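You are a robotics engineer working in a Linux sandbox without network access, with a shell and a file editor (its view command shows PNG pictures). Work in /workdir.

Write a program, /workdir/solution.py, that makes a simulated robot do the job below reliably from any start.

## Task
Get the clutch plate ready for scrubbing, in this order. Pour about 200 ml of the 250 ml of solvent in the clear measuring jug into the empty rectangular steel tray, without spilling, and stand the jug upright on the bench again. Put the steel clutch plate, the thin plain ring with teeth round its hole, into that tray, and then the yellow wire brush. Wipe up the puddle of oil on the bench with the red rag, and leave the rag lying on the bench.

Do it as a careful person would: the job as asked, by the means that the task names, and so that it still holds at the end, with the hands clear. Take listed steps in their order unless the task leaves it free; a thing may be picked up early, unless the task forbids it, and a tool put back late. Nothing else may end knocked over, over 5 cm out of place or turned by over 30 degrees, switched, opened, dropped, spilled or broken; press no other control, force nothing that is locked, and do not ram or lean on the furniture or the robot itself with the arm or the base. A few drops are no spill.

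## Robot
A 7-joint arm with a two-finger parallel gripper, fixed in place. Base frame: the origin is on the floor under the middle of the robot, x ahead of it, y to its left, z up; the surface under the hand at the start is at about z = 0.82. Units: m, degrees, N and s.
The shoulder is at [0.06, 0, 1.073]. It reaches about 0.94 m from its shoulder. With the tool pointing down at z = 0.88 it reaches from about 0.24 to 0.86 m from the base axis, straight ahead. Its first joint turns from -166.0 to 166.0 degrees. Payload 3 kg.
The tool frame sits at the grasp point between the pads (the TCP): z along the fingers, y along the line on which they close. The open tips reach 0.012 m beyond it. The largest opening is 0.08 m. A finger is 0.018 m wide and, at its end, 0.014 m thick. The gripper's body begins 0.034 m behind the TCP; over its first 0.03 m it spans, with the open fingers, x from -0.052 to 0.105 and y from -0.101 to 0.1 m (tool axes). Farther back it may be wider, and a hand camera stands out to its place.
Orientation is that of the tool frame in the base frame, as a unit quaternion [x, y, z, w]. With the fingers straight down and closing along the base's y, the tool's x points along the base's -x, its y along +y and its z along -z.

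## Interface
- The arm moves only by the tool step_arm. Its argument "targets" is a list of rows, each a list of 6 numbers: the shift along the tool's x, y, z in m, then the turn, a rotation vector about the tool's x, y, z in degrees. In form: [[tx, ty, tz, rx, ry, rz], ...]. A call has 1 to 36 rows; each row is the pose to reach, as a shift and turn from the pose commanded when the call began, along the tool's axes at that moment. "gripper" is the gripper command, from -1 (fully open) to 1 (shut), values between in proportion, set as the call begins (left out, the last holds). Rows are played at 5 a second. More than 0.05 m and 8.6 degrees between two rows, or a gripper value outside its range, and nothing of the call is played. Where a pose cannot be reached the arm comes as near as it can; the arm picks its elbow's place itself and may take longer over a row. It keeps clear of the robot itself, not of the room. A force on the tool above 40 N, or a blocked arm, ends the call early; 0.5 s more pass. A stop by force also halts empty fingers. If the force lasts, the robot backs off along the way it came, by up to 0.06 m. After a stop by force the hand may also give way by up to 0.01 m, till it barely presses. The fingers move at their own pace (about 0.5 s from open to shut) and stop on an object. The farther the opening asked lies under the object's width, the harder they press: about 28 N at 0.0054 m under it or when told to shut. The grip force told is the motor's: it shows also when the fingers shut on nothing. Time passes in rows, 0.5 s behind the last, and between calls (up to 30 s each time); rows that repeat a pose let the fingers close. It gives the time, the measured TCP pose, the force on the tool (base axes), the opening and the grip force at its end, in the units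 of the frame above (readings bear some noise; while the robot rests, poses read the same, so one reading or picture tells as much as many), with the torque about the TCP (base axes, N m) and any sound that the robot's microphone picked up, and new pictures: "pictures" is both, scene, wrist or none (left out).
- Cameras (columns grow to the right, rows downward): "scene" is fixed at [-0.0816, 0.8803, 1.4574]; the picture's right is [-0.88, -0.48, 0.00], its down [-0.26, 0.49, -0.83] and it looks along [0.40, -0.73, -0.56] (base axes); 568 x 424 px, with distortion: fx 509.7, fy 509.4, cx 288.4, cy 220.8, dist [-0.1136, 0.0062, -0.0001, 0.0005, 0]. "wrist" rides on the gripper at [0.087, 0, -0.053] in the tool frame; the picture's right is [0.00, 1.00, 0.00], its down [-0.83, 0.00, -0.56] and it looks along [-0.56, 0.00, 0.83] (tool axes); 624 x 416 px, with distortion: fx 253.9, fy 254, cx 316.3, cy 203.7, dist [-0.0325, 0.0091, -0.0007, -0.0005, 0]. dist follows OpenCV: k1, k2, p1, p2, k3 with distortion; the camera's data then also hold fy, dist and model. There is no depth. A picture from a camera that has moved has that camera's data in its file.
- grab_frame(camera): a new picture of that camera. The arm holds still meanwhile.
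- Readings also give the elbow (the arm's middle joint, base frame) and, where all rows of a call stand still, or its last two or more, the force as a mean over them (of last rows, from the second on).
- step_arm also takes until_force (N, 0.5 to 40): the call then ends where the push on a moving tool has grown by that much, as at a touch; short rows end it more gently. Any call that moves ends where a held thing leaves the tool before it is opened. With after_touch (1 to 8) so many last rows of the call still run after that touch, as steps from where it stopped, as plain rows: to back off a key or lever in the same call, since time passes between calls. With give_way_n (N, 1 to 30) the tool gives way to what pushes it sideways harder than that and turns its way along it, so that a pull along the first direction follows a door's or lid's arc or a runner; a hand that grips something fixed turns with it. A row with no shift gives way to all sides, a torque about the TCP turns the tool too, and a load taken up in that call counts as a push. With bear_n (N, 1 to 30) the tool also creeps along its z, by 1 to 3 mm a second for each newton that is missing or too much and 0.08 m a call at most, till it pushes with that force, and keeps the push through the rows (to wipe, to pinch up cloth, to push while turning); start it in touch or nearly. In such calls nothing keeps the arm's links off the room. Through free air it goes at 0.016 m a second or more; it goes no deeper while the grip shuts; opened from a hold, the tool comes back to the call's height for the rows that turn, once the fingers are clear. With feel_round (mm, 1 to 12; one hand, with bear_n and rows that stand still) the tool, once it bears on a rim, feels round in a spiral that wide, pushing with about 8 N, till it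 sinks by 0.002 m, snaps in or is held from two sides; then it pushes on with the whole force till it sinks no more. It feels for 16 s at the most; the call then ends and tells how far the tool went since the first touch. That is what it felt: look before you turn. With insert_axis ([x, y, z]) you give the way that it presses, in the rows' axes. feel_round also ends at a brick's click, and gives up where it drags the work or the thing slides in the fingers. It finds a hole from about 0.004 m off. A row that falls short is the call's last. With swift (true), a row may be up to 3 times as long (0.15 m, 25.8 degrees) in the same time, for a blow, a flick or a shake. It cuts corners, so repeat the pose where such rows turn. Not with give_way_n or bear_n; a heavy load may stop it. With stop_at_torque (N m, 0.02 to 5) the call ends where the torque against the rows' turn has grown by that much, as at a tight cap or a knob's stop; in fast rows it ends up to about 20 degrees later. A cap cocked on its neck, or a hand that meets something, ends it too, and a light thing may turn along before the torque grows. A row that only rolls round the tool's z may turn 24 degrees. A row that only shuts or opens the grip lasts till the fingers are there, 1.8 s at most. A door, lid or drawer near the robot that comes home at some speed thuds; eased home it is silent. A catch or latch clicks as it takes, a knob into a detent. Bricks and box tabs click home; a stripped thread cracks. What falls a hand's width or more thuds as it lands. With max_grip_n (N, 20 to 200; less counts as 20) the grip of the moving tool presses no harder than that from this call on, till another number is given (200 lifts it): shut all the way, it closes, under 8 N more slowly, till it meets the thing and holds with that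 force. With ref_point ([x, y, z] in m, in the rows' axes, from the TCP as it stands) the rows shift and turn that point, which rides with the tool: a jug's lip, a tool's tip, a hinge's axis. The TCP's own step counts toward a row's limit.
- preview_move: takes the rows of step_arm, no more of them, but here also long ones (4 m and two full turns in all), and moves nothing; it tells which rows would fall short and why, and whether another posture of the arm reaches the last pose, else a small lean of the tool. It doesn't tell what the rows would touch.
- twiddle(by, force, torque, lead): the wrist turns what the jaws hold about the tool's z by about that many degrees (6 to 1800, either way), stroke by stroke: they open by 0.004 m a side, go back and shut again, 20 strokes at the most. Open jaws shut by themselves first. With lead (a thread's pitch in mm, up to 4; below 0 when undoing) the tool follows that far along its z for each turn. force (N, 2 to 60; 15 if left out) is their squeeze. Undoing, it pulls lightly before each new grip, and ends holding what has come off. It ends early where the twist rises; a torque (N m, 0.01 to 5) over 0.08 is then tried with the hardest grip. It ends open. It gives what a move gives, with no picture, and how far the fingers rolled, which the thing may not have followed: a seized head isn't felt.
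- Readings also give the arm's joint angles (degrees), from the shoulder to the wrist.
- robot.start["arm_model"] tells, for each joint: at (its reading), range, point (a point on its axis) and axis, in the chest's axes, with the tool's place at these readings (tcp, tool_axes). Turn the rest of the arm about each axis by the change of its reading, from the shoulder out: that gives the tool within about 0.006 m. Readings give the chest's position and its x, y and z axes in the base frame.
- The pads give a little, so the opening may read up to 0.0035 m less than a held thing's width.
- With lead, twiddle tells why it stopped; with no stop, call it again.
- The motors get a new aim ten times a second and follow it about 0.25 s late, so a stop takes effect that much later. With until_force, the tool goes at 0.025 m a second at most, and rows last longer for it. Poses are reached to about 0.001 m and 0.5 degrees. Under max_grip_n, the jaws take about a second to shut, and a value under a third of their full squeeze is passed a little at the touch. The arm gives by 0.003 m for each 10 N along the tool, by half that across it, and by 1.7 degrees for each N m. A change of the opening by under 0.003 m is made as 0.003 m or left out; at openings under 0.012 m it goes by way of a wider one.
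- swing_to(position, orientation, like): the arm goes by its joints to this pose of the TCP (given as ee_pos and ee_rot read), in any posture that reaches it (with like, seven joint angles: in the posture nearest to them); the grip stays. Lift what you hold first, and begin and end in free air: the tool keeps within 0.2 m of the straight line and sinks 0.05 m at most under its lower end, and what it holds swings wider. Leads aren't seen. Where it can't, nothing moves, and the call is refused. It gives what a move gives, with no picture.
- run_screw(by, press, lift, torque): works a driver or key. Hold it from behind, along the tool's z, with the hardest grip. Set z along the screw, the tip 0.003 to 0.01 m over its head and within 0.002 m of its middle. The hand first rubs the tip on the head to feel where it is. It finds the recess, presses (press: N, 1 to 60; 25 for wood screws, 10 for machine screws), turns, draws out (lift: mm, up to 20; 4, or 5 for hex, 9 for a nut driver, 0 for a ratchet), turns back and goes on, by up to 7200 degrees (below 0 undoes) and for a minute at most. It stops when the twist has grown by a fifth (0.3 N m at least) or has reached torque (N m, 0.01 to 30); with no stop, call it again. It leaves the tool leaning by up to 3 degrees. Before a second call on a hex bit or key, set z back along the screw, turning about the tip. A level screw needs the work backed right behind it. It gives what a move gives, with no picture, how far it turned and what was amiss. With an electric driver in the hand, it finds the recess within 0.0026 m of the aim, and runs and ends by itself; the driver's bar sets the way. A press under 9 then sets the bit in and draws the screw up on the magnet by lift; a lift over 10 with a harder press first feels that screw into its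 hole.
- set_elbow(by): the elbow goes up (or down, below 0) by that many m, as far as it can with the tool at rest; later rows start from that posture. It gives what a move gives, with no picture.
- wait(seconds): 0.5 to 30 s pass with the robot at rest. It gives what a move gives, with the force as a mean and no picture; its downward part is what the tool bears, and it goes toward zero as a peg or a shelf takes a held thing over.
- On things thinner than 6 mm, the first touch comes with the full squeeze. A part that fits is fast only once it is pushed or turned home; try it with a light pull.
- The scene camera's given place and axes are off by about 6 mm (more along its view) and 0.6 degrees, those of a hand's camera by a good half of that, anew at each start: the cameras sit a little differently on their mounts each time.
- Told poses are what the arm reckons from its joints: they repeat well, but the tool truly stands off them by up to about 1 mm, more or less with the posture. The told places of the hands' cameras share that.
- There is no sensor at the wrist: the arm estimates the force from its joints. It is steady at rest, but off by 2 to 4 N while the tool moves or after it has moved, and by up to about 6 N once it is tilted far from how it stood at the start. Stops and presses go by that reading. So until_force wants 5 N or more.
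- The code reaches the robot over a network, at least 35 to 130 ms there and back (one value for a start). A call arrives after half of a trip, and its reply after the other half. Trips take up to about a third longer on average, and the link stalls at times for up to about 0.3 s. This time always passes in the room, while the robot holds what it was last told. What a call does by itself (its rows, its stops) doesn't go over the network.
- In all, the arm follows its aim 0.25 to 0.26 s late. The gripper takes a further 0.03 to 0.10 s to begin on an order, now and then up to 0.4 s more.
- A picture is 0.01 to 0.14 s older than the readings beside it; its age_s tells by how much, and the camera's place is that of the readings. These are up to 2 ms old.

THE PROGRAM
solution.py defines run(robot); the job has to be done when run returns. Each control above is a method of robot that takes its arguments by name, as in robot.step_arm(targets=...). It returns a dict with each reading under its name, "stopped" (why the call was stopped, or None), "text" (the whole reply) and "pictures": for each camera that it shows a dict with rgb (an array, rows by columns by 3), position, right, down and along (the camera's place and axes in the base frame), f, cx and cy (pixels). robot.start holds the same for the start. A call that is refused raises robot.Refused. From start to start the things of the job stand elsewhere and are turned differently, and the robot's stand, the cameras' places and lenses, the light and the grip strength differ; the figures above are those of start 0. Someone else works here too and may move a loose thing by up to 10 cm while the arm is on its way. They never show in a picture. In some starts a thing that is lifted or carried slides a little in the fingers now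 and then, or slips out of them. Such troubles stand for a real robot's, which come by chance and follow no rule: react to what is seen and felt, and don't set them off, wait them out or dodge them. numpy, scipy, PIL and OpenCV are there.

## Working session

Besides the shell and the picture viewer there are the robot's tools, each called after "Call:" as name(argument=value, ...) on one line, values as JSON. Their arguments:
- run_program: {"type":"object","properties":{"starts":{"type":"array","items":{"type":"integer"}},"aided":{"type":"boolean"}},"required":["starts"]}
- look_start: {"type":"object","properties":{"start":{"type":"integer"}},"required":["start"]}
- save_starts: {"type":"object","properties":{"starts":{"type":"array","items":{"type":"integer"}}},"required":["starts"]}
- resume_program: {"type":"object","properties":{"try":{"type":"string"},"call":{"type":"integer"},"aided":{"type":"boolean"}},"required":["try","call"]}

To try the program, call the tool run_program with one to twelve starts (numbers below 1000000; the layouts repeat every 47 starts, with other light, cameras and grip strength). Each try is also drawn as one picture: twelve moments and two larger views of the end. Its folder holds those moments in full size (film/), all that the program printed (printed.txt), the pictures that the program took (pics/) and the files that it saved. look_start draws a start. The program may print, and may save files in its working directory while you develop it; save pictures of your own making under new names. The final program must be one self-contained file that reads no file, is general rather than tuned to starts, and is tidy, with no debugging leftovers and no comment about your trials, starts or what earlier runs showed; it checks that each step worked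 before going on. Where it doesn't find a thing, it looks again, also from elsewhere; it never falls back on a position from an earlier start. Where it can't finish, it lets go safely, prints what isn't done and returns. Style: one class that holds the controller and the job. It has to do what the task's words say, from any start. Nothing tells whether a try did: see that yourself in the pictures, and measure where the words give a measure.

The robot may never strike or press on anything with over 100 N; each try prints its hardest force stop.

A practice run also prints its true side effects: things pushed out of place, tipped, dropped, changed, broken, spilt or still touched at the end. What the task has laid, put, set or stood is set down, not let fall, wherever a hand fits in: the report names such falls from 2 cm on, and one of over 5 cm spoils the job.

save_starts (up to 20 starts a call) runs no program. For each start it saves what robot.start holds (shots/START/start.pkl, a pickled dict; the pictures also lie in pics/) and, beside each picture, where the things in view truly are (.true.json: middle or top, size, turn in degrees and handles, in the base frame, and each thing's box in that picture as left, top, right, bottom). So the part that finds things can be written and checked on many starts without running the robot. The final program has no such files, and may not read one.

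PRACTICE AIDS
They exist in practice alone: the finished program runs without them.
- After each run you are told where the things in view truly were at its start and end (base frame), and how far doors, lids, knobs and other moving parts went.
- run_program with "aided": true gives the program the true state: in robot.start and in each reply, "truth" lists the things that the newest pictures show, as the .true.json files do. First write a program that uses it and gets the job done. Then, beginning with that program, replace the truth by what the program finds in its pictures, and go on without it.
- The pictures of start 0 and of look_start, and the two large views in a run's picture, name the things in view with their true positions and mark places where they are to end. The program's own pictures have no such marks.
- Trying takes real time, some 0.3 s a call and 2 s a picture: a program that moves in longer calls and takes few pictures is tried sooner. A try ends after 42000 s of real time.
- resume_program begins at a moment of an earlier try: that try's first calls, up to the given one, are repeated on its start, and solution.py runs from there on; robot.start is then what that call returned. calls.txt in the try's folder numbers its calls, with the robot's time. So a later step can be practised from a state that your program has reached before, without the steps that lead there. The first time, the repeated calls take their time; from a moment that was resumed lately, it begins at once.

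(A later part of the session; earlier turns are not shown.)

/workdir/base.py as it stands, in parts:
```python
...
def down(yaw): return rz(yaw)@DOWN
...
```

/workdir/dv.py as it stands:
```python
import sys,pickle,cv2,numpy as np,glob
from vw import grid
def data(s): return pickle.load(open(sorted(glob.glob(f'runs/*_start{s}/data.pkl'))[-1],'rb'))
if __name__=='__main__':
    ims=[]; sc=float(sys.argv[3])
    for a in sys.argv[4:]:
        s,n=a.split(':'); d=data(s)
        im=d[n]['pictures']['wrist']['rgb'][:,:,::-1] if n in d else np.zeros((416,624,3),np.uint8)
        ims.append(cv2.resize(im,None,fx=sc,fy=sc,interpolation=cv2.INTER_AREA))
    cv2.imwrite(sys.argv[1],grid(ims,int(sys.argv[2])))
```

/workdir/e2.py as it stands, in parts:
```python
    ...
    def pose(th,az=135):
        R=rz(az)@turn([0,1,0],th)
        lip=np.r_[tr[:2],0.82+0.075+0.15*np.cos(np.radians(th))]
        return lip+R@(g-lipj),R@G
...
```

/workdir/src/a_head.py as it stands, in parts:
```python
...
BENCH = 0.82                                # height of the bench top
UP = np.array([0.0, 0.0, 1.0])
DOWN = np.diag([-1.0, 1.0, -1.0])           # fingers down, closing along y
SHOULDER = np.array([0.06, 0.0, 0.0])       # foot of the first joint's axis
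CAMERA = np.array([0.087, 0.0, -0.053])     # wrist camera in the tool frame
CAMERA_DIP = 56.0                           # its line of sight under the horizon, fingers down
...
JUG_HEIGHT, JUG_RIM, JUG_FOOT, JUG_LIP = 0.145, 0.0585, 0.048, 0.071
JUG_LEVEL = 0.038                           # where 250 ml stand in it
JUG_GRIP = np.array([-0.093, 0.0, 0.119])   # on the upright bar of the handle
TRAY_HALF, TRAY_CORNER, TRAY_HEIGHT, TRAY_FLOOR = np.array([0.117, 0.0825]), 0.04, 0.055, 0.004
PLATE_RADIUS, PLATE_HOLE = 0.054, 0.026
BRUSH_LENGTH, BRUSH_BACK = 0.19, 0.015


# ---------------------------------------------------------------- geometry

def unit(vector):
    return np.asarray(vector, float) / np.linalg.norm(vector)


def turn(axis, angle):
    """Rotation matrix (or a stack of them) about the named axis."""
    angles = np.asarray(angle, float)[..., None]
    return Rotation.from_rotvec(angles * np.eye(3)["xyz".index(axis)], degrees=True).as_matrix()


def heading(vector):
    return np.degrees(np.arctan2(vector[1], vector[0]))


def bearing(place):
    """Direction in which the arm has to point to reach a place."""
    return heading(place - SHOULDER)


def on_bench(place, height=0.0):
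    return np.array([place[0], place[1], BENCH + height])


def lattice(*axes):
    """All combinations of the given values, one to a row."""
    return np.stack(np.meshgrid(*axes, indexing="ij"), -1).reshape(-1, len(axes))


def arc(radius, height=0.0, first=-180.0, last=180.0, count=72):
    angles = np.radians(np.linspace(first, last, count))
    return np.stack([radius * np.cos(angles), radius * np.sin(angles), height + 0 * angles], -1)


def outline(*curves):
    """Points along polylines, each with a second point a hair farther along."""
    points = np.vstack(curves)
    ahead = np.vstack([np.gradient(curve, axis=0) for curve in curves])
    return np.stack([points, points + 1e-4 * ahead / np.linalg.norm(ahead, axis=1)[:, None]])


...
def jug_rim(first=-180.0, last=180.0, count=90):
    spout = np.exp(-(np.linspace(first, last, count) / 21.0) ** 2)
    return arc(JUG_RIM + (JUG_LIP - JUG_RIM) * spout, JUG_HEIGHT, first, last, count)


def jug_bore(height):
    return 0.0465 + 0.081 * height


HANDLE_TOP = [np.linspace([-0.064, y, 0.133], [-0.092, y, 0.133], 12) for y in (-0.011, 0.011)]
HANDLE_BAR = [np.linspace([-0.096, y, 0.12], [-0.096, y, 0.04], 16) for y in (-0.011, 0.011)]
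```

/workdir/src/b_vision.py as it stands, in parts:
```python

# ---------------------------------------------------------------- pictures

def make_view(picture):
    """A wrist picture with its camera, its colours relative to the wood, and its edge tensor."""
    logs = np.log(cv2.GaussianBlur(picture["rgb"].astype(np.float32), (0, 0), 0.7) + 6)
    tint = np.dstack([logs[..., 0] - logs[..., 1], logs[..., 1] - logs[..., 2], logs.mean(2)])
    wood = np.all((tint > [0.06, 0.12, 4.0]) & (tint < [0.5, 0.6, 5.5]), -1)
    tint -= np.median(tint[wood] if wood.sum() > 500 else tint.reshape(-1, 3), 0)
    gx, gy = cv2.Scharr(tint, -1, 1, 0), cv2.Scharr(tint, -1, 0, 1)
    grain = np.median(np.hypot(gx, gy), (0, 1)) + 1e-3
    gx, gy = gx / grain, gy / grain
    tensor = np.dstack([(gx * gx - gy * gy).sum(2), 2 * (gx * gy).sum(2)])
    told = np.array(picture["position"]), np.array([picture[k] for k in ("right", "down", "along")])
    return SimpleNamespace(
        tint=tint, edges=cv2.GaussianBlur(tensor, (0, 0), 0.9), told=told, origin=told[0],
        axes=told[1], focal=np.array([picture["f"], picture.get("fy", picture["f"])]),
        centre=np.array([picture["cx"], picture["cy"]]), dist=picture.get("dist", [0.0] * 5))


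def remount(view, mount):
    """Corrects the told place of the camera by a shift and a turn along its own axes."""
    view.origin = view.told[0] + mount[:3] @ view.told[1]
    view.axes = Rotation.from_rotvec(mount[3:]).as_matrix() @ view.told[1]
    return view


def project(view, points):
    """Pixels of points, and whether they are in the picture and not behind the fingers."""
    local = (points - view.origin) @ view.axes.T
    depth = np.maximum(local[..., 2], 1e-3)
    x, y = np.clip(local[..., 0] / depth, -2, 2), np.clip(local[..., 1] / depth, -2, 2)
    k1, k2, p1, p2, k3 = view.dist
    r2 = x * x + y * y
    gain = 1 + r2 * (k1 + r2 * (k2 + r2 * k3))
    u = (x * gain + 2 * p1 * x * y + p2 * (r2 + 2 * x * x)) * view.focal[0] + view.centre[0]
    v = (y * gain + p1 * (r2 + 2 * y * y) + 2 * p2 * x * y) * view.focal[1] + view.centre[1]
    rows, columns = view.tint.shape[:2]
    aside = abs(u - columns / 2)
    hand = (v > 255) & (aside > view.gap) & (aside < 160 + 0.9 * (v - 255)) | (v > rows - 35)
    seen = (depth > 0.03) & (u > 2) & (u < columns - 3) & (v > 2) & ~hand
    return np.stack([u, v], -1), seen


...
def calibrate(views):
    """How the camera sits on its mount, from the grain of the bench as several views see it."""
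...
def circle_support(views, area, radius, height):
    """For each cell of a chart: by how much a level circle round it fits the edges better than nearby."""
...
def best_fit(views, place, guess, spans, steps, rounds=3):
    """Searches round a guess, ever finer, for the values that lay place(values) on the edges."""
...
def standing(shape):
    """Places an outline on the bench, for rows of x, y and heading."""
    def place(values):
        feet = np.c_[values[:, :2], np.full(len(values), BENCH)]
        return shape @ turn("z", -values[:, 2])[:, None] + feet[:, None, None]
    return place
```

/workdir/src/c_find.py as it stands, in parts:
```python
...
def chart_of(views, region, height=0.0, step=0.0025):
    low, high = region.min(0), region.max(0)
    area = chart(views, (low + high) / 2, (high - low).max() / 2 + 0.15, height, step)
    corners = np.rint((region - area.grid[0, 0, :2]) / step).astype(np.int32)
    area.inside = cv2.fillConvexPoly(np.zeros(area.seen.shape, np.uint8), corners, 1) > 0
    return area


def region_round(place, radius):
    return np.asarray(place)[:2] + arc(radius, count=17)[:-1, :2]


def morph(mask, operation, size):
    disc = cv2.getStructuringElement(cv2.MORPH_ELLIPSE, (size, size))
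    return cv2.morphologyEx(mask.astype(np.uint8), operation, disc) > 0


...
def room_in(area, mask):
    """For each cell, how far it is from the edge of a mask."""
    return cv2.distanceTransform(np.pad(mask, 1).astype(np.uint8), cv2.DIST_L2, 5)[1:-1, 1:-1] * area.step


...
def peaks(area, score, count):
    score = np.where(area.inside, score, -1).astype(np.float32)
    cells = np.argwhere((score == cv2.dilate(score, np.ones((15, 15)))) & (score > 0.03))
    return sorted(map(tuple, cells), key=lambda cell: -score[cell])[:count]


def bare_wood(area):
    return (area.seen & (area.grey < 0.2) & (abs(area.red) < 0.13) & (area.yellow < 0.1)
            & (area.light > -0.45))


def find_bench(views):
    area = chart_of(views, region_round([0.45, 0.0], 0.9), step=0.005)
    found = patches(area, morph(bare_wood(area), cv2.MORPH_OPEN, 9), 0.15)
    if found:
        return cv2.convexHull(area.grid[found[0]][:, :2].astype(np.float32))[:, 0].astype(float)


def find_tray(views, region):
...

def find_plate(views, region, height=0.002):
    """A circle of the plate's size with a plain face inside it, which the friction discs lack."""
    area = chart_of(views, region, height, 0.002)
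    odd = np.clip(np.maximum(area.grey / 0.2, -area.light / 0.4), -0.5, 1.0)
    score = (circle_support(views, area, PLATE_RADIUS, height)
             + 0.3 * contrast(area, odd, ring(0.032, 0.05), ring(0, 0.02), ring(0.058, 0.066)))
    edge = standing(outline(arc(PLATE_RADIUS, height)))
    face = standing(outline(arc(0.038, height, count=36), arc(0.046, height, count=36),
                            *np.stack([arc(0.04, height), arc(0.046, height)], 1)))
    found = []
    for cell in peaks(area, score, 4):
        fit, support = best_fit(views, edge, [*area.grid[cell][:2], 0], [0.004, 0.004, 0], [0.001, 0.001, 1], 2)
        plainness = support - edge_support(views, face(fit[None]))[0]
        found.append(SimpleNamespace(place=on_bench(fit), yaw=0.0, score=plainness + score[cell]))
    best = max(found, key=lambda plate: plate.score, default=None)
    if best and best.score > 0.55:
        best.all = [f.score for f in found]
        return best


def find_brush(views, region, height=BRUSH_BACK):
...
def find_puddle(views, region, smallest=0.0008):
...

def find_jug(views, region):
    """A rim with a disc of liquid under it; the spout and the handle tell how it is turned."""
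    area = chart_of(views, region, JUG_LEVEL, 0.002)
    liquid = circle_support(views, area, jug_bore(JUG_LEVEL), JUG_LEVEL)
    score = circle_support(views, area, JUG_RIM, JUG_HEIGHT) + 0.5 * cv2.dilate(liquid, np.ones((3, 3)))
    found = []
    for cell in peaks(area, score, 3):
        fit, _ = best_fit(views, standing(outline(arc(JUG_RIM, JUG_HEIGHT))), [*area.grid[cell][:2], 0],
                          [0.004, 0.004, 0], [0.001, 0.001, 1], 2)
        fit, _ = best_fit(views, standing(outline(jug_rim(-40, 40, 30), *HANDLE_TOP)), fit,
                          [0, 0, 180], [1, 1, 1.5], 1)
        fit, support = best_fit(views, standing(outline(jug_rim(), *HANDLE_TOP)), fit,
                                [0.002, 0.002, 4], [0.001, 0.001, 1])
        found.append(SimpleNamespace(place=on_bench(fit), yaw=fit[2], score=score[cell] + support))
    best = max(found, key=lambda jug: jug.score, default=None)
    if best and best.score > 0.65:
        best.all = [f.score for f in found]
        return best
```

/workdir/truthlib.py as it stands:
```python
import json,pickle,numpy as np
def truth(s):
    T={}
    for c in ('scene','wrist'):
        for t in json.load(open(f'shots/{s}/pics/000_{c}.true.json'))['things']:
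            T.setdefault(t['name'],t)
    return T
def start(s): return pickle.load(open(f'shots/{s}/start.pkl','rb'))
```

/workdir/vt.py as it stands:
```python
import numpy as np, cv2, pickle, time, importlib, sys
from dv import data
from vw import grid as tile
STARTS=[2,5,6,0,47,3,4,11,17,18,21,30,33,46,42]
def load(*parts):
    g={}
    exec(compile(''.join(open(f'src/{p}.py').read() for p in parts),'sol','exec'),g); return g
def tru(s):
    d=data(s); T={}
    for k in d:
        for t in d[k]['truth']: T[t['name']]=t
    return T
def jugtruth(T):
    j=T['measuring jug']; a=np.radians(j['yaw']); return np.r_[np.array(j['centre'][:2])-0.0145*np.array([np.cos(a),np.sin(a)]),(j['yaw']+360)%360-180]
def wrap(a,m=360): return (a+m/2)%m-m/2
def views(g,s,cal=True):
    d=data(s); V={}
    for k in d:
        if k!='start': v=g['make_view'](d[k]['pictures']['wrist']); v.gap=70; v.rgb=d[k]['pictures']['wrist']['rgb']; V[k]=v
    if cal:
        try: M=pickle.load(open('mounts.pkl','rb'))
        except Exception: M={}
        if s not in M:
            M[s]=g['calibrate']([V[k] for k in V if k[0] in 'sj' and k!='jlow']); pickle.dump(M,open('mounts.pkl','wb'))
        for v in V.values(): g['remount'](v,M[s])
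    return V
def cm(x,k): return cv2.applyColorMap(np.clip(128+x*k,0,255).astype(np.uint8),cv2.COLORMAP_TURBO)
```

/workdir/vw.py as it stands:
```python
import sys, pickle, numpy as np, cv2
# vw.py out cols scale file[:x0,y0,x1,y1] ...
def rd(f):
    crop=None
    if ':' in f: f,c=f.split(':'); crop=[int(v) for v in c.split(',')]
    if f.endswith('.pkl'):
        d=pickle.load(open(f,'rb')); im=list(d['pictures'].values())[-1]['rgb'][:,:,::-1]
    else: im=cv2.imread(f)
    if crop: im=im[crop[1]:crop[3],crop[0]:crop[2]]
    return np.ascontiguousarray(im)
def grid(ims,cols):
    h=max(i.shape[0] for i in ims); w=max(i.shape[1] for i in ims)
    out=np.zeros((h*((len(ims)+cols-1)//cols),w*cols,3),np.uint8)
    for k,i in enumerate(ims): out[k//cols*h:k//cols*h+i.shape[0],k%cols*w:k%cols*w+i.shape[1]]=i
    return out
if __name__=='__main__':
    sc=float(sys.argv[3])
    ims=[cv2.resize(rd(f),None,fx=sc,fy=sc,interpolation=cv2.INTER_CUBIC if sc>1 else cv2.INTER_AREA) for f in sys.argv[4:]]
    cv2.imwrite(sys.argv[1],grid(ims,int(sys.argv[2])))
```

```bash
cd /workdir && python3 - <<'E'
p='src/c_find.py'; s=open(p).read()
s=s.replace('''    if best and best.score > 0.55:
        best.all = [f.score for f in found]
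        return best
''','''    if best and best.score > least:
        return best
''').replace("def find_plate(views, region, height=0.002):","def find_plate(views, region, height=0.002, least=0.9):")
old=s[s.index('def find_jug'):]
new='''def find_jug(views, region):
    """A rim with a disc of liquid under it; the spout and the handle tell how it is turned."""
    area = chart_of(views, region, JUG_LEVEL, 0.002)
    liquid = circle_support(views, area, jug_bore(JUG_LEVEL), JUG_LEVEL)
    score = circle_support(views, area, JUG_RIM, JUG_HEIGHT) + 0.5 * cv2.dilate(liquid, np.ones((3, 3)))
    for cell in peaks(area, score, 1):
        fit, _ = best_fit(views, standing(outline(arc(JUG_RIM, JUG_HEIGHT))), [*area.grid[cell][:2], 0],
                          [0.004, 0.004, 0], [0.001, 0.001, 1], 2)
        fit, _ = best_fit(views, standing(outline(jug_rim(-40, 40, 30), *HANDLE_TOP)), fit,
                          [0, 0, 180], [1, 1, 1.5], 1)
        fit, support = best_fit(views, standing(outline(jug_rim(), *HANDLE_TOP)), fit,
                                [0.002, 0.002, 4], [0.001, 0.001, 1])
        if score[cell] > 0.24 and support > 0.35:
            return SimpleNamespace(place=on_bench(fit), yaw=fit[2])


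def refit_jug(view, jug):
    """The standing jug once more, seen from behind its handle; None if it has been moved."""
    shape = outline(jug_rim(), arc(jug_bore(JUG_LEVEL), JUG_LEVEL, -70, 70, 30), *HANDLE_TOP, *HANDLE_BAR,
                    arc(JUG_FOOT, 0.001, 110, 250, 20))
    fit, support = best_fit([view], standing(shape), [*jug.place[:2], jug.yaw], [0.006, 0.006, 4], [0.001, 0.001, 1])
    if support > 0.42:
        return SimpleNamespace(place=on_bench(fit), yaw=fit[2], support=support)


def held_jug(values):
    """The jug's frame in the tool's, for rows of sag, twist, and slide forward and down."""
    rotation = DOWN @ turn("y", values[..., 0]) @ turn("z", values[..., 1])
    grip = JUG_GRIP + values[..., 2:3] * [-1, 0, 0] + values[..., 3:4] * UP
    return -np.einsum("...ij,...j->...i", rotation, grip), rotation


def fit_held_jug(view, tool, guess, spans):
    """How the jug lies in the fingers: the values for held_jug, and their support."""
    tip = arc(0.011, 0, 90, 270, 24)[:, [2, 1, 0]] + [-0.096, 0, 0.039]
    shape = outline(tip, arc(JUG_FOOT, 0.001, 105, 255, 48), *[side[6::2] for side in HANDLE_BAR])

    def place(values):
        origin, rotation = held_jug(values)
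        return (shape @ np.swapaxes(rotation, 1, 2)[:, None] + origin[:, None, None]) @ tool[1].T + tool[0]

    return best_fit([view], place, guess, spans, [0.5, 1.0, 0.002, 0.002], 2)

'''
s=s.replace(old,new); open(p,'w').write(s)
p='src/b_vision.py'; s=open(p).read()
s=s.replace("def make_view(picture):","def make_view(picture, opening):").replace('''dist=picture.get("dist", [0.0] * 5))''','''dist=picture.get("dist", [0.0] * 5),
        gap=1150 * opening - 3)''').replace("(aside < 160 + 0.9 * (v - 255))","(aside < view.gap + 70 + 0.9 * (v - 255))")
open(p,'w').write(s)
p='vt.py'; s=open(p).read()
s=s.replace("['wrist']); v.gap=70;","['wrist'],0.08);"); open(p,'w').write(s)
E
cat > src/d_arm.py <<'E'

# ---------------------------------------------------------------- the arm and the room it needs

def arm_model(start):
    model, chest, place = start["arm_model"], np.array(start["chest axes"]), np.array(start["chest position"])
    low, high = np.array(model["range"]).T
    axes = np.array(model["axis"]) @ chest
    return SimpleNamespace(at=np.array(model["at"]), low=low, high=high,
                           points=np.array(model["point"]) @ chest + place,
                           axes=axes / np.linalg.norm(axes, axis=1)[:, None],
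                           tcp=np.array(model["tcp"]) @ chest + place,
                           tool=Rotation.from_matrix((np.array(model["tool_axes"]) @ chest).T).as_matrix())


def forward(arm, joints):
    """The tool's pose at these joint angles, and how it moves with each of them."""
    rotation, shift, points, axes = np.eye(3), np.zeros(3), [], []
    turns = Rotation.from_rotvec(arm.axes * (joints - arm.at)[:, None], degrees=True).as_matrix()
    for point, axis, own in zip(arm.points, arm.axes, turns):
        points.append(rotation @ point + shift)
        axes.append(rotation @ axis)
        rotation = rotation @ own
        shift = points[-1] - rotation @ point
    tcp = rotation @ arm.tcp + shift
    return tcp, rotation @ arm.tool, np.c_[np.cross(axes, tcp - np.array(points)), 0.3 * np.array(axes)].T


def twist_of(pose, middle=45.0):
    """How far the hand is turned from pointing away from the robot, within half a turn of middle."""
    return (heading(pose[1][:, 1]) - 90 - bearing(pose[0]) - middle + 180) % 360 - 180 + middle


def posture(arm, pose):
    """Joint angles that reach a pose, elbow up and clear of their limits; None if there are none."""
    middle, half = (arm.high + arm.low) / 2, (arm.high - arm.low) / 2
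    for swivel in (0, 50, -50):
        joints = np.clip([bearing(pose[0]) - swivel, 10, swivel, 115, 0, 70, -twist_of(pose)], arm.low, arm.high)
        for _ in range(40):
            tcp, tool, jacobian = forward(arm, joints)
            error = np.r_[pose[0] - tcp, 0.3 * Rotation.from_matrix(pose[1] @ tool.T).as_rotvec()]
            inverse = jacobian.T @ np.linalg.inv(jacobian @ jacobian.T + 1e-4 * np.eye(6))
            share = (joints - middle) / half
            comfort = -0.3 * share ** 5 - 0.1 * share * (np.arange(7) == 2)
            change = inverse @ error + (np.eye(7) - inverse @ jacobian) @ comfort
            joints = np.clip(joints + np.degrees(change) / max(1, abs(change).max() / 0.3), arm.low, arm.high)
            if abs(change).max() < 0.004:
                break
        if np.linalg.norm(error) < 0.0015 and (half - abs(joints - middle)).min() > 4 and joints[3] > 36:
            return joints
        if np.linalg.norm(pose[0] - SHOULDER - BENCH * UP) > 0.75 and abs(joints[6] - middle[6]) < 140:
            break


def fingers_down(yaw, outward=0.0, place=None):
    """Tool rotation with the camera behind (seen along yaw), the fingertips leaning away from the robot."""
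    away = turn("z", bearing(place)) if outward else np.eye(3)
    return away @ turn("y", -outward) @ away.T @ turn("z", yaw) @ DOWN


def camera_pose(place, distance, yaw, dip):
    """Tool pose from which the camera looks at a place, along yaw and down by dip."""
    rotation = turn("z", yaw) @ turn("y", dip - CAMERA_DIP) @ DOWN
    return place - distance * (turn("z", yaw) @ turn("y", dip))[:, 0] - rotation @ CAMERA, rotation


def raised(pose, by):
    return pose[0] + by * UP, pose[1]


def hold_of(tool, thing):
    """A thing's frame in the tool's."""
    return tool[1].T @ (thing[0] - tool[0]), tool[1].T @ thing[1]


def tool_for(thing, hold):
    """The tool pose that puts a held thing at a pose."""
    rotation = thing[1] @ hold[1].T
    return thing[0] - rotation @ hold[0], rotation


def placed(points, pose):
    return points @ pose[1].T + pose[0]


def hand_points(opening):
    body = lattice(np.linspace(-0.052, 0.105, 10), np.linspace(-0.101, 0.101, 12), [-0.034, -0.12])
    fingers = [[x, side * (opening / 2 + out), z] for x, side in product((-0.009, 0.009), (-1, 1))
               for out, z in ((0.014, 0.0), (0.024, -0.012), (0.036, -0.024))]
    return np.vstack([body, fingers])


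def tip_depth(rotation, opening):
    """How far under the TCP the lowest corner of the fingertips is."""
    return abs(rotation[2]) @ [0.009, opening / 2 + 0.014, 0.012]


def beside_tray(points, tray):
    """Distance of points from the tray's outer edge as seen from above, below 0 inside."""
    over = abs((points - tray.place) @ turn("z", tray.yaw)[:, :2]) - (TRAY_HALF - TRAY_CORNER)
    return np.linalg.norm(np.maximum(over, 0), axis=-1) + np.minimum(over.max(-1), 0) - TRAY_CORNER


def pouring_pose(spot, yaw, tilt):
    """The jug with its lip over a spot, as low as the tray's rim lets it be."""
    rotation = turn("z", yaw) @ turn("y", tilt)
    origin = spot - rotation @ [JUG_LIP, 0, JUG_HEIGHT]
    origin[2] = BENCH + TRAY_HEIGHT + 0.02 - (JUG_POINTS @ rotation[2]).min()
    return origin, rotation

E
cat >> src/a_head.py <<'E'
JUG_POINTS = np.vstack([jug_rim(count=25), arc(JUG_FOOT, count=25), arc(0.054, 0.07, count=25), HANDLE_BAR[0]])
PLATE_POINTS = np.vstack([arc(PLATE_RADIUS, count=25), arc(PLATE_HOLE, count=13)])
BRUSH_POINTS = lattice(np.linspace(-0.095, 0.095, 15), [-0.008, 0.008], [0.0])

E
```

```text
(no output)
```

```bash
cd /workdir && cat >> src/d_arm.py <<'E'

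def blend(start, goal, twists, fractions):
    """Poses between two others: round the shoulder, with the wrist turning between given twists."""
    ends = []
    for (place, rotation), twist in zip((start, goal), twists):
        lean = Rotation.from_matrix(turn("z", -bearing(place) - twist) @ rotation @ DOWN).as_rotvec()
        ends.append([bearing(place), np.hypot(*(place - SHOULDER)[:2]), place[2], twist, *lean])
    return [(SHOULDER + turn("z", angle) @ [radius, 0, height],
             turn("z", angle + twist) @ Rotation.from_rotvec(lean).as_matrix() @ DOWN)
            for angle, radius, height, twist, *lean in np.c_[1 - fractions, fractions] @ np.array(ends)]


def apart(first, second):
    """Distance and angle between two poses."""
    return (np.linalg.norm(first[0] - second[0]),
            np.degrees(Rotation.from_matrix(first[1].T @ second[1]).magnitude()))


def aloft(pose):
    """The nearest pose that is high over everything and well within reach."""
    radius = np.clip(np.hypot(*(pose[0] - SHOULDER)[:2]), 0.3, 0.62)
    return SHOULDER + turn("z", bearing(pose[0])) @ [radius, 0, max(pose[0][2], 1.08)], pose[1]

E
cat > src/e_job.py <<'E'

# ---------------------------------------------------------------- the controller and the job

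class Job:
    """Moves the arm, looks for the things and does the steps of the job, checking each."""

    def __init__(self, robot):
        self.robot, self.state, self.arm = robot, robot.start, arm_model(robot.start)
        self.mount = np.zeros(6)            # correction of the wrist camera's told place
        self.views, self.surveys = [], 0    # the latest pictures of the whole bench
        self.bench = self.tray = self.jug = None
        self.load = None                    # points of the held thing, in the tool frame
        self.lie = None                     # how the jug lies in the fingers, while it is held

    def run(self):
        steps = [("pour the solvent and stand the jug up", self.pour_solvent),
                 ("put the plate into the tray", self.put_plate_in_tray),
                 ("put the brush into the tray", self.put_brush_in_tray),
                 ("wipe up the oil", self.wipe_oil)]
        for number, (_, step) in enumerate(steps):
            try:
                step()
            except (RuntimeError, self.robot.Refused) as trouble:
                self.let_go()
                print(f"Not done: {'; '.join(name for name, _ in steps[number:])} ({trouble}).")
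                return
        self.travel(aloft(self.pose))
        print("The job is done.")

    def let_go(self):
        """Sets down whatever is held and takes the hand clear."""
        try:
            if self.lie is not None:
                self.stand_jug([self.jug.place])
            elif self.load is not None:
                self.lower((on_bench(self.pose[0], 0.012), self.pose[1]))
                self.open(0.06)
            self.travel(aloft(self.pose))
        except (RuntimeError, self.robot.Refused) as trouble:
            print(f"The hand is not clear ({trouble}).")

    # ------------------------------------------------------------ moving

    @property
    def pose(self):
        return np.array(self.state["ee_pos"]), Rotation.from_quat(self.state["ee_rot"]).as_matrix()

    def rows(self, poses):
        shifts = [hold_of(self.pose, pose) for pose in poses]
        return [[*shift.tolist(), *Rotation.from_matrix(rotation).as_rotvec(degrees=True).tolist()]
                for shift, rotation in shifts]

    def legs(self, corners):
        """The stretches from here through the corners, as arguments for blend."""
        start, twist = self.pose, twist_of(self.pose, -self.state["joint angles"][6])
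        for goal in corners:
            near = twist_of(goal, twist)
            twists = twist, near if abs(near - twist) < 20 else twist_of(goal)
            yield start, goal, twists
            start, twist = goal, twists[1]

    def in_reach(self, corners):
        fractions = np.linspace(0, 1, 1 + min(6, 36 // len(corners)))[1:]
        poses = [pose for leg in self.legs(corners) for pose in blend(*leg, fractions)]
        return "short" not in self.robot.preview_move(targets=self.rows(poses))["text"]

    def move(self, goal, speed=0.22, spin=38.0, **options):
        """Eases the tool to a pose at these top speeds; tells whether it got there unhindered."""
        leg = next(self.legs([goal]))
        probes = blend(*leg, np.linspace(0, 1, 13))
        length, angle = 12 * np.max([apart(*pair) for pair in zip(probes, probes[1:])], 0)
        count = max(1, int(np.ceil(8 * max(length / speed, angle / spin))))
        calls = int(np.ceil(count / 36))
        eased = (1 - np.cos(np.linspace(0, np.pi, 1 + int(np.ceil(count / calls)))[1:])) / 2
        for call in range(calls):
            self.state = self.robot.step_arm(targets=self.rows(blend(*leg, (call + eased) / calls)), **options)
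            if self.state["stopped"]:
                return False
        distance, angle = apart(self.pose, goal)
        return distance < 0.012 and angle < 4

    def lower(self, goal, force=6.0):
        """Goes slowly to a pose, or till the tool touches; gives the distance that is left."""
        self.move(goal, speed=0.025, until_force=force)
        return apart(self.pose, goal)[0]

    def clearance(self, pose, opening, load=None):
        """Least height of the hand, and of its load, over the bench, the tray and the standing jug."""
        points = hand_points(opening)
        points = placed(points if load is None else np.vstack([points, load]), pose)
        ground = np.full(len(points), BENCH)
        if self.tray:
            ground += TRAY_HEIGHT * np.clip(np.minimum(1 + (beside_tray(points, self.tray) + 0.016) / 0.008, 1), 0, 1) \
                * (beside_tray(points, self.tray) < 0.008)
        if self.jug and self.lie is None:
            x, y, _ = ((points - self.jug.place) @ turn("z", self.jug.yaw)).T
            ground[(np.hypot(x, y) < 0.085) | (np.hypot(x + 0.085, y) < 0.04)] = BENCH + JUG_HEIGHT
        return (points[:, 2] - ground).min()

    def route(self, goal, margin=0.025):
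        """The corners of a low way to a pose: up or down, across above everything, and on to it."""
        start = self.pose
        level = min(start[0][2], goal[0][2])
        ends = [raised(pose, level - pose[0][2]) for pose in (start, goal)]
        across = blend(*list(self.legs(ends))[1], np.linspace(0, 1, 25))
        lift = max(0, margin - min(self.clearance(pose, self.state["width"], self.load) for pose in across))
        return [raised(pose, lift) for pose in ends] + [goal]

    def follow(self, corners, **speeds):
        return all(apart(self.pose, corner)[0] < 0.002 and apart(self.pose, corner)[1] < 0.7
                   or self.move(corner, **speeds) for corner in corners)

    def travel(self, goal, **speeds):
        corners = self.route(goal)
        return self.in_reach(corners) and self.follow(corners, **speeds)

    def fly(self, goal):
        """Takes the empty hand to a pose, by way of a comfortable posture high above the bench."""
        place, rotation = aloft(goal)
        joints = posture(self.arm, (place, rotation))
        if joints is not None and abs(joints - self.state["joint angles"]).max() > 45:
            self.travel(aloft(self.pose))
            try:
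                if self.pose[0][2] > 1.06:
                    self.state = self.robot.swing_to(position=place.tolist(), like=joints.tolist(),
                                                     orientation=Rotation.from_matrix(rotation).as_quat().tolist())
            except self.robot.Refused:
                pass
        return self.travel(goal)

    def open(self, opening):
        self.state = self.robot.step_arm(targets=[[0] * 6] * 3, gripper=1 - opening / 0.04)
        self.load = self.lie = None

    def shut(self, **options):
        self.state = self.robot.step_arm(targets=[[0] * 6] * 5, gripper=1, **options)

    def holds(self, widths):
        return widths[0] < self.state["width"] < widths[1]

    def reachable(self, options, hover):
        """The poses among (cost, pose) pairs that the arm reaches, also from above, cheapest first."""
        for _, pose in sorted(options, key=lambda option: option[0]):
            if posture(self.arm, pose) is not None and posture(self.arm, raised(pose, hover)) is not None:
                yield pose

    # ------------------------------------------------------------ looking

    def look(self):
        picture = self.robot.grab_frame(camera="wrist")["pictures"]["wrist"]
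        return remount(make_view(picture, self.state["width"]), self.mount)

    def inspect(self, place, side=0, distance=0.3, dip=72):
        """A view of a place, from as near to the wanted direction as the arm gets."""
        for aside, tipped in product((0, 30, -30), (0, -12, 12, -24)):
            pose = camera_pose(place, distance, bearing(place) + side + aside, dip + tipped)
            if posture(self.arm, pose) is not None and self.clearance(pose, 0.08) > 0.03 and self.fly(pose):
                return self.look()
        raise RuntimeError("no pose to look from")

    def survey(self):
        """Pictures of the whole bench, each time from other places."""
        self.open(0.08)
        angles = np.arange(-50, 71, 30) + (0, 12, -12)[self.surveys % 3]
        self.views = []
        for number, angle in enumerate(sorted(angles, reverse=bool(bearing(self.pose[0]) > 10))):
            radius, height, dip = ((0.33, 1.32, 72), (0.42, 1.29, 62))[(number + self.surveys) % 2]
            if self.fly(camera_pose(SHOULDER + turn("z", angle) @ [radius, 0, height], 0, angle, dip)):
                self.views.append(self.look())
        if not self.views:
            raise RuntimeError("no pose to look from")
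        if not self.surveys:
            self.mount = calibrate(self.views)
        self.surveys += 1
        self.bench = find_bench(self.views)

    def search(self, finder, name):
        """Finds a thing in the latest pictures of the whole bench, or else in new ones."""
        for attempt in range(4):
            if attempt or not self.views:
                self.survey()
            found = self.bench is not None and finder(self.views, self.bench)
            if found:
                return found
        raise RuntimeError(f"the {name} is not to be seen")

    def locate(self, finder, name, near=None):
        """Finds a thing in a close view: near a place, from several sides, or else anywhere."""
        for attempt in range(3):
            if attempt:
                self.survey()
            if attempt or near is None:
                near = self.search(finder, name).place
            for side in (0, 70, -70):
                found = finder([self.inspect(near, side)], region_round(near, 0.17))
                if found:
                    return found
        raise RuntimeError(f"the {name} is not to be seen")

    # ------------------------------------------------------------ pouring

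    def pour_solvent(self):
        self.survey()
        self.measure_jug(self.search(find_jug, "jug").place)
        self.tray = self.locate(find_tray, "tray")
        places = self.places_for_jug()
        self.take_jug()
        self.pour(POUR_TILT)
        self.stand_jug(places)

    def measure_jug(self, near):
        """Finds the jug from three sides; these pictures also refine the camera's place."""
        for _ in range(3):
            views = [self.inspect(on_bench(near, 0.07), side, 0.32, dip) for side, dip in ((0, 80), (90, 62), (-80, 62))]
            self.mount = calibrate(self.views + views)
            jug = find_jug(views, region_round(near, 0.17))
            if jug:
                self.jug = jug
                return
            self.survey()
            near = self.search(find_jug, "jug").place
        raise RuntimeError("the jug is not to be seen")

    def places_for_jug(self):
        """Bare places near the jug's own, where it is not in the way of the later steps."""
        area = chart_of(self.views, self.bench)
        vacated = np.linalg.norm(area.grid - self.jug.place, axis=-1) < 0.08
        room = room_in(area, area.inside & morph(bare_wood(area) | vacated, cv2.MORPH_CLOSE, 3))[::8, ::8]
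        places = area.grid[::8, ::8][room > 0.075]
        cost = np.linalg.norm(places - self.jug.place, axis=1) + 3 * np.maximum(0.1 - room[room > 0.075], 0)
        cost += 5 * np.maximum(abs(np.hypot(*(places - SHOULDER)[:, :2].T) - 0.52) - 0.14, 0)
        for thing in [self.tray] + [finder(self.views, self.bench) for finder in (find_plate, find_brush, find_puddle)]:
            if thing:
                cost += 5 * np.maximum(0.26 - np.linalg.norm(places - thing.place, axis=1), 0)
        return [*places[np.argsort(cost)[:3]], self.jug.place]

    def jug_grip(self, aside=0):
        frame = self.jug.place, turn("z", self.jug.yaw)
        return placed(JUG_GRIP, frame), fingers_down(self.jug.yaw + aside)

    def take_jug(self):
        """Grips the handle from above, looking on the way down whether the jug is still there."""
        for _ in range(5):
            self.open(0.07)
            aside = next((a for a in (0, 6, -6, 12, -12) if posture(self.arm, self.jug_grip(a)) is not None), 0)
            there = self.fly(raised(self.jug_grip(aside), 0.1))
            for height in (0.045, 0.0):
                jug = there and refit_jug(self.look(), self.jug)
                if jug:
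                    self.jug = jug
                    goal = raised(self.jug_grip(aside), height)
                there = jug and (self.move(goal) if height else self.lower(goal) < 0.004)
            if there:
                self.shut()
                if self.holds(HANDLE_WIDTHS):
                    self.lie, self.load = np.zeros(4), JUG_POINTS
                    self.check_lie([5, 12, 0.004, 0.004])
                    self.move(raised(self.pose, 0.08), speed=0.05)
                    self.lie[0] += 15
                    self.check_lie([25, 3, 0.004, 0.006])
                    return
                self.open(0.07)
            self.move(raised(self.pose, max(0, 1.06 - self.pose[0][2])))
            self.measure_jug(self.jug.place)
        raise RuntimeError("the jug's handle could not be gripped")

    def check_lie(self, spans=(8, 2, 0.002, 0.006)):
        """Sees how the jug lies in the fingers now, for it sags and may slide."""
        if not self.holds(HANDLE_WIDTHS):
            self.load = self.lie = None
            raise RuntimeError("the jug has slipped out of the fingers")
        lie, support = fit_held_jug(self.look(), self.pose, self.lie, spans)
        if support > 0.3:
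            self.lie = lie
        self.load = placed(JUG_POINTS, held_jug(self.lie))

    def pouring_tool(self, spot, yaw, tilt):
        return tool_for(pouring_pose(spot, yaw, tilt), held_jug(self.lie))

    def plan_pour(self):
        """A spot over the tray and a direction for the spout that the arm can manage."""
        toward = unit(on_bench(SHOULDER) - self.tray.place)
        for nearer, side in product((0, 0.03), (100, 120, 80, -90, -70, 140, 60, -110, 160, 40, -50, 180)):
            yaw = bearing(self.tray.place) + side
            spot = self.tray.place + nearer * toward - 0.015 * turn("z", yaw)[:, 0]
            poses = [self.pouring_tool(spot, yaw, tilt) for tilt in (CARRY_TILT, 60, POUR_TILT + 8)]
            if all(posture(self.arm, pose) is not None for pose in poses) \
                    and self.in_reach(self.route(poses[0]) + poses[1:]):
                return spot, yaw
        raise RuntimeError("the tray is out of reach for pouring")

    def pour(self, last_tilt):
        """Tips the jug over the tray as far as the tilt at which the rest stays in it."""
        spot, yaw = self.plan_pour()
        if not self.travel(self.pouring_tool(spot, yaw, CARRY_TILT), speed=0.12, spin=25):
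            raise RuntimeError("the jug did not get to the tray")
        for tilt, spin in ((50, 10), (last_tilt - 10, 5), (last_tilt - 4, 4), (last_tilt, 3)):
            self.check_lie()
            if not self.move(self.pouring_tool(spot, yaw, tilt), spin=spin):
                raise RuntimeError("the jug could not be tipped")
        self.state = self.robot.wait(seconds=3)
        self.check_lie()
        self.move(self.pouring_tool(spot, yaw, CARRY_TILT), spin=20)

    def stand_jug(self, places):
        for place, side in product(places, (90, 45, 135, 0, -60, 180)):
            frame = place, turn("z", bearing(place) + side)
            above = raised(tool_for(frame, held_jug(self.lie)), 0.03)
            if posture(self.arm, above) is not None and self.travel(above, speed=0.15, spin=30):
                break
        else:
            raise RuntimeError("there is no way to stand the jug up")
        self.check_lie([15, 2, 0.004, 0.008])
        goal = tool_for(frame, held_jug(self.lie))
        self.move(raised(goal, 0.015), speed=0.05, spin=10)
        self.lower(raised(goal, -0.001), 5)
        self.open(0.07)
        self.jug = SimpleNamespace(place=place, yaw=heading(frame[1][:, 0]))
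        self.move(raised(self.pose, 0.045), speed=0.08)
        self.move(raised(self.jug_grip(), 0.05))
        self.look()
        self.move(raised(self.pose, 0.08))

    # ------------------------------------------------------------ the plate and the brush

    def put_plate_in_tray(self):
        def grips(plate):
            for yaw, side, outward in product(range(0, 360, 15), (-1, 1), (0, 12, 24)):
                rotation = fingers_down(yaw, outward, plate.place)
                if abs(rotation[2, 1]) < 0.03:
                    place = plate.place + side * (PLATE_RADIUS + PLATE_HOLE) / 2 * rotation[:, 1]
                    yield outward / 5, (place + tip_depth(rotation, 0.046) * UP, rotation)

        self.put_in_tray(SimpleNamespace(
            name="plate", find=find_plate, grips=grips, opening=0.046, widths=(0.024, 0.033), touch=True,
            points=PLATE_POINTS, yaws=range(0, 360, 15), room=np.array([0.03, 0.0, 0.0]),
            find_in_tray=lambda views, region: find_plate(views, region, TRAY_FLOOR + 0.002, 0.6)))

    def put_brush_in_tray(self):
        def grips(brush):
            for flip, along, roll, outward in product((0, 180), (0, -0.02, 0.02), (0, -7, 7, -14, 14), (0, 12, 24)):
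                rotation = fingers_down(brush.yaw + flip, outward, brush.place) @ turn("x", roll)
                place = brush.place + along * turn("z", brush.yaw)[:, 0]
                cost = 40 * abs(along) + abs(roll) / 10 + outward / 5
                yield cost, (place + (tip_depth(rotation, 0.04) + 0.003) * UP, rotation)

        self.put_in_tray(SimpleNamespace(
            name="brush", find=find_brush, grips=grips, opening=0.04, widths=(0.008, 0.024), touch=False,
            points=BRUSH_POINTS, yaws=(0, 180), room=np.array([0.0, 0.03, 0.0]),
            find_in_tray=lambda views, region: find_brush(views, region, TRAY_FLOOR + BRUSH_BACK)))

    def put_in_tray(self, kind):
        near = None
        for _ in range(6):
            thing = self.locate(kind.find, kind.name, near)
            hold = self.pick_up(kind, thing)
            if hold:
                self.lay_in_tray(kind, hold)
            near = on_bench(self.pose[0])
            self.open(0.08) if self.pose[0][2] > BENCH + 0.09 else None
            if hold and self.is_in_tray(kind):
                return
        raise RuntimeError(f"the {kind.name} did not get into the tray")

    def pick_up(self, kind, thing):
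        """Grips a thing and gives its frame in the tool's; None if it was moved or missed."""
        options = [(cost + 600 * max(0, 0.006 - self.clearance(pose, kind.opening)) + abs(twist_of(pose) - 45) / 200, pose)
                   for cost, pose in kind.grips(thing)]
        grip = next((pose for pose in self.reachable(options, 0.11) if self.fly(raised(pose, 0.11))), None)
        if grip is None:
            raise RuntimeError(f"the {kind.name} is out of reach")
        again = kind.find([self.look()], region_round(thing.place, 0.02))
        if not again or abs((again.yaw - thing.yaw + 90) % 180 - 90) > 8:
            return None
        grip = grip[0] + again.place - thing.place, grip[1]
        self.open(kind.opening)
        if self.move(raised(grip, 0.025)) and self.lower(raised(grip, -0.003 * kind.touch)) < 0.007:
            self.shut()
            hold = hold_of(self.pose, (again.place, turn("z", again.yaw)))
            if self.holds(kind.widths):
                self.load = placed(kind.points, hold)
                self.move(raised(self.pose, 0.03), speed=0.05)
                if self.holds(kind.widths):
                    return hold
        self.open(kind.opening)
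        self.move(raised(self.pose, 0.1))
        return None

    def lay_in_tray(self, kind, hold):
        """Lowers the held thing into the tray as far as the hand fits, and lets go."""
        options, tray, away = [], turn("z", self.tray.yaw), turn("z", bearing(self.tray.place))
        for yaw, shift, outward in product(kind.yaws, (0, -0.5, 0.5, -1, 1), (0, 4, 8)):
            place = self.tray.place + tray @ (shift * kind.room) + (TRAY_FLOOR + 0.002) * UP
            pose = tool_for((place, away @ turn("y", -outward) @ away.T @ turn("z", self.tray.yaw + yaw)), hold)
            lift = max(0.002 - self.clearance(pose, kind.opening), place[2] - placed(self.load, pose)[:, 2].min())
            options.append((100 * lift + abs(shift) / 3 + outward / 5 + abs(twist_of(pose) - 45) / 400, raised(pose, lift)))
        for pose in self.reachable(options, 0.08):
            corners = self.route(raised(pose, 0.02), 0.015)
            if self.in_reach(corners + [pose]):
                if self.follow(corners, speed=0.15, spin=30):
                    self.lower(pose)
                elif self.holds(kind.widths):
                    raise RuntimeError(f"the {kind.name} met something on its way")
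                self.open(kind.opening)
                self.move(raised(self.pose, 0.1))
                return
        raise RuntimeError("the tray is out of reach")

    def is_in_tray(self, kind):
        for side in (0, 70):
            view = self.inspect(self.tray.place, side)
            self.tray = find_tray([view], region_round(self.tray.place, 0.12)) or self.tray
            thing = kind.find_in_tray([view], region_round(self.tray.place, 0.09))
            if thing and beside_tray(thing.place, self.tray) < -0.02:
                return True
        return False

    # ------------------------------------------------------------ wiping

    def wipe_oil(self):
        self.survey()
        puddle = self.locate(find_puddle, "puddle")
        place, near = puddle.place, None
        for _ in range(6):
            rag = self.locate(find_rag, "rag", near)
            if self.pinch_rag(rag):
                self.rub(puddle) and self.park_rag(place)
                self.open(0.08)
            near = on_bench(self.pose[0])
            self.move(raised(self.pose, 0.1))
            rest = find_puddle([self.inspect(place, 0, 0.24)], region_round(place, 0.1), 0.00005)
            if not rest:
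                return
        raise RuntimeError("some oil is left")

    def pinch_rag(self, rag):
        options = []
        for cell, depth in zip(rag.cells[::23], rag.depth[::23]):
            for twist, outward in [(t, 0) for t in range(-90, 181, 30)] + [(180, 15), (180, 30)]:
                if depth > 0.045:
                    rotation = fingers_down(bearing(cell) + twist, outward, cell)
                    pose = on_bench(cell, 0.002 + tip_depth(rotation, 0.08)), rotation
                    if self.clearance(pose, 0.08) > 0.004:
                        options.append((100 * max(0, 0.085 - depth) + outward / 10 + 5 * np.hypot(*cell[:2])
                                        + abs(twist) / 200, pose))
        grip = next((pose for pose in self.reachable(options, 0.06) if self.fly(raised(pose, 0.06))), None)
        if grip is None:
            raise RuntimeError("the rag is out of reach")
        self.move(raised(grip, 0.015))
        self.lower(raised(grip, -0.008))
        self.state = self.robot.step_arm(targets=[[0] * 6] * 3, bear_n=12)
        self.shut(bear_n=12)
        self.move(raised(self.pose, 0.03), speed=0.04)
        self.load = np.zeros((1, 3))
        if not self.holds(RAG_WIDTHS):
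            self.open(0.08)
        return self.load is not None

    def drag(self, goal):
        """Pulls the rag over the bench to a pose, round the tray."""
        above = on_bench(goal[0], 0.045), goal[1]
        corners = [(on_bench(self.pose[0], 0.045), self.pose[1]), above]
        way = blend(*list(self.legs(corners))[1], np.linspace(0, 1, 15))
        place, rotation = min(way, key=lambda pose: beside_tray(pose[0], self.tray))
        gap = beside_tray(place, self.tray)
        if gap < 0.045:
            corners.insert(1, (place + (0.08 - gap) * unit(on_bench(place) - self.tray.place), rotation))
        if not self.follow(corners, speed=0.12, spin=30):
            return False
        self.move(raised(goal, 0.012))
        self.lower(raised(goal, -0.008))
        return self.holds(RAG_WIDTHS)

    def rub(self, puddle):
        """Presses the rag on the bench and runs it over the puddle, lane by lane."""
        plans = []
        for yaw in range(0, 360, 10):
            rotation, middle = fingers_down(yaw), on_bench(puddle.place, 0.014)
            x, y, _ = ((puddle.cells - puddle.place) @ rotation).T
            lanes = [[(middle + rotation @ [across, along, 0], rotation) for along in (y.min() - 0.03, y.max() + 0.03)]
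                     for across in np.linspace(x.min(), x.max(), 13)[1:-1]]
            lanes = [lane for lane in lanes if min(self.clearance(pose, 0.0) for pose in lane) > 0.004]
            if lanes:
                plans.append((-len(lanes) + abs(twist_of(lanes[0][0])) / 100, lanes))
        for _, lanes in sorted(plans, key=lambda plan: plan[0]):
            if all(posture(self.arm, pose) is not None for pose in lanes[0] + lanes[-1]):
                break
        else:
            raise RuntimeError("the puddle is out of reach")
        first = int(apart(self.pose, lanes[0][1])[0] < apart(self.pose, lanes[0][0])[0])
        corners = [pose for number, lane in enumerate(np.linspace(0, len(lanes) - 1, 4).round().astype(int))
                   for pose in lanes[lane][::1 if number % 2 == first else -1]]
        if not self.drag(corners[0]):
            return False
        for place, rotation in corners[1:]:
            self.move((np.r_[place[:2], self.pose[0][2]], rotation), speed=0.08, bear_n=8)
            if not self.holds(RAG_WIDTHS):
                return False
        return True

    def park_rag(self, puddle):
        """Leaves the rag on a bare part of the bench, well away from where the puddle was."""
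        area = chart_of(self.views, self.bench, step=0.005)
        free = morph(bare_wood(area) | (area.red > 0.1) | (area.yellow > 0), cv2.MORPH_CLOSE, 5)
        places, room = area.grid[::4, ::4].reshape(-1, 3), room_in(area, area.inside & free)[::4, ::4].ravel()
        options = []
        for place, space in zip(places[room > 0.06], room[room > 0.06]):
            pose = on_bench(place, 0.014), fingers_down(bearing(place))
            distance = np.linalg.norm(place - puddle)
            if 0.2 < distance < 0.4 and self.clearance(pose, 0.08) > 0.004:
                options.append((abs(distance - 0.26) + 2 * max(0, 0.15 - space), pose))
        goal = next(self.reachable(options, 0.1), None)
        if goal is None:
            raise RuntimeError("there is no room for the rag")
        return self.drag(goal)


def run(robot):
    Job(robot).run()
E
python3 - <<'E'
p='/workdir/src/a_head.py'; s=open(p).read()
s=s.replace("BRUSH_LENGTH, BRUSH_BACK = 0.19, 0.015\n","BRUSH_LENGTH, BRUSH_BACK = 0.19, 0.015\nHANDLE_WIDTHS, RAG_WIDTHS = (0.016, 0.028), (0.0007, 0.03)\nCARRY_TILT, POUR_TILT = 38.0, 77.0\n")
open(p,'w').write(s)
E
cat > src/z_dev.py <<'E'


# ---- development hooks (not part of the final program)
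import pickle, sys, traceback
class Dev(Job):
    def __init__(s, robot):
        super().__init__(robot); s.log=[]; s.ev=[]
    def say(s,*a): s.ev.append('%5.0f '%s.state['time_s']+' '.join(str(np.round(x,3).tolist()) if isinstance(x,(np.ndarray,float)) else str(x) for x in a))
    def who(s): return '/'.join(f.name for f in traceback.extract_stack()[:-2] if f.name not in ('run','<module>','<genexpr>','<listcomp>','<lambda>') and hasattr(Job,f.name))
    def look(s):
        d=s.robot.grab_frame(camera='wrist'); pic=d['pictures']['wrist']
        tr=d.get('truth')
        s.log.append(dict(tag=s.who(),pic=pic,truth=tr,pose=s.pose,width=s.state['width'],mount=s.mount.copy(),lie=None if s.lie is None else s.lie.copy(),jug=s.jug,tray=s.tray,time=s.state['time_s'],force=s.state['grasp_force']))
        s.say('look',len(s.log)-1,s.who())
        return remount(make_view(pic,s.state['width']),s.mount)
    def move(s,goal,*a,**k):
        ok=super().move(goal,*a,**k)
        if not ok: s.say('  move-fail',s.who(),s.pose[0],goal[0],'w',s.state['width'],(s.state['stopped'] or '')[:70])
        return ok
    def in_reach(s,c):
        ok=super().in_reach(c)
        if not ok: s.say('  short',s.who(),c[-1][0],round(twist_of(c[-1])),s.state['joint angles'])
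        return ok
    def shut(s,**k):
        super().shut(**k); s.say('shut',s.pose[0],round(twist_of(s.pose)),'w',s.state['width'],s.state['grasp_force'])
    def open(s,o):
        if s.load is not None: s.say('open',s.pose[0],round(twist_of(s.pose)),'w',s.state['width'])
        super().open(o)
    def check_lie(s,*a):
        super().check_lie(*a)
        R=s.pose[1]@held_jug(s.lie)[1]; tr=[t['tilt'] for t in (s.log[-1]['truth'] or []) if t['name']=='measuring jug']
        s.say('  lie',s.lie,'tilt %.1f'%np.degrees(np.arccos(R[2,2])),'true',tr)
def run(robot):
    j=Dev(robot)
    try: j.run()
    finally:
        pickle.dump(j.log,open('log.pkl','wb')); open('events.txt','w').write('\n'.join(j.ev)+'\n')
E
cat > mk.sh <<'E'
#!/bin/bash
# ./mk.sh [extra files]  -> solution.py
cd /workdir; cat src/a_head.py src/b_vision.py src/c_find.py src/d_arm.py src/e_job.py "$@" > solution.py; python3 -m pyflakes solution.py 2>/dev/null; python3 -c "import solution"
E
./mk.sh src/z_dev.py
python3 - <<'E'
import sys,time; sys.path.insert(0,'/workdir')
from solution import *
from truthlib import start
st=start(0); arm=arm_model(st)
print(forward(arm,np.array(st['joint angles']))[0],st['ee_pos'])
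for r in (.3,.35,.5,.7,.8,.85):
    t=time.time(); print(r,''.join('#' if posture(arm,(np.array([r+.0,0,.94]),fingers_down(y))) is not None else '.' for y in range(-180,180,4)),'%.3f'%((time.time()-t)/90))
E
```

```text
[0.35983643 0.23437025 1.16120128] [0.3598, 0.2345, 1.1613]
0.3 .......................................................................................... 0.018
0.35 ...#################...................................................................... 0.008
0.5 ########################################################################################## 0.003
0.7 ########################################################################################## 0.003
0.8 ########################################################################################## 0.003
0.85 ##########...############################################################################# 0.003
```

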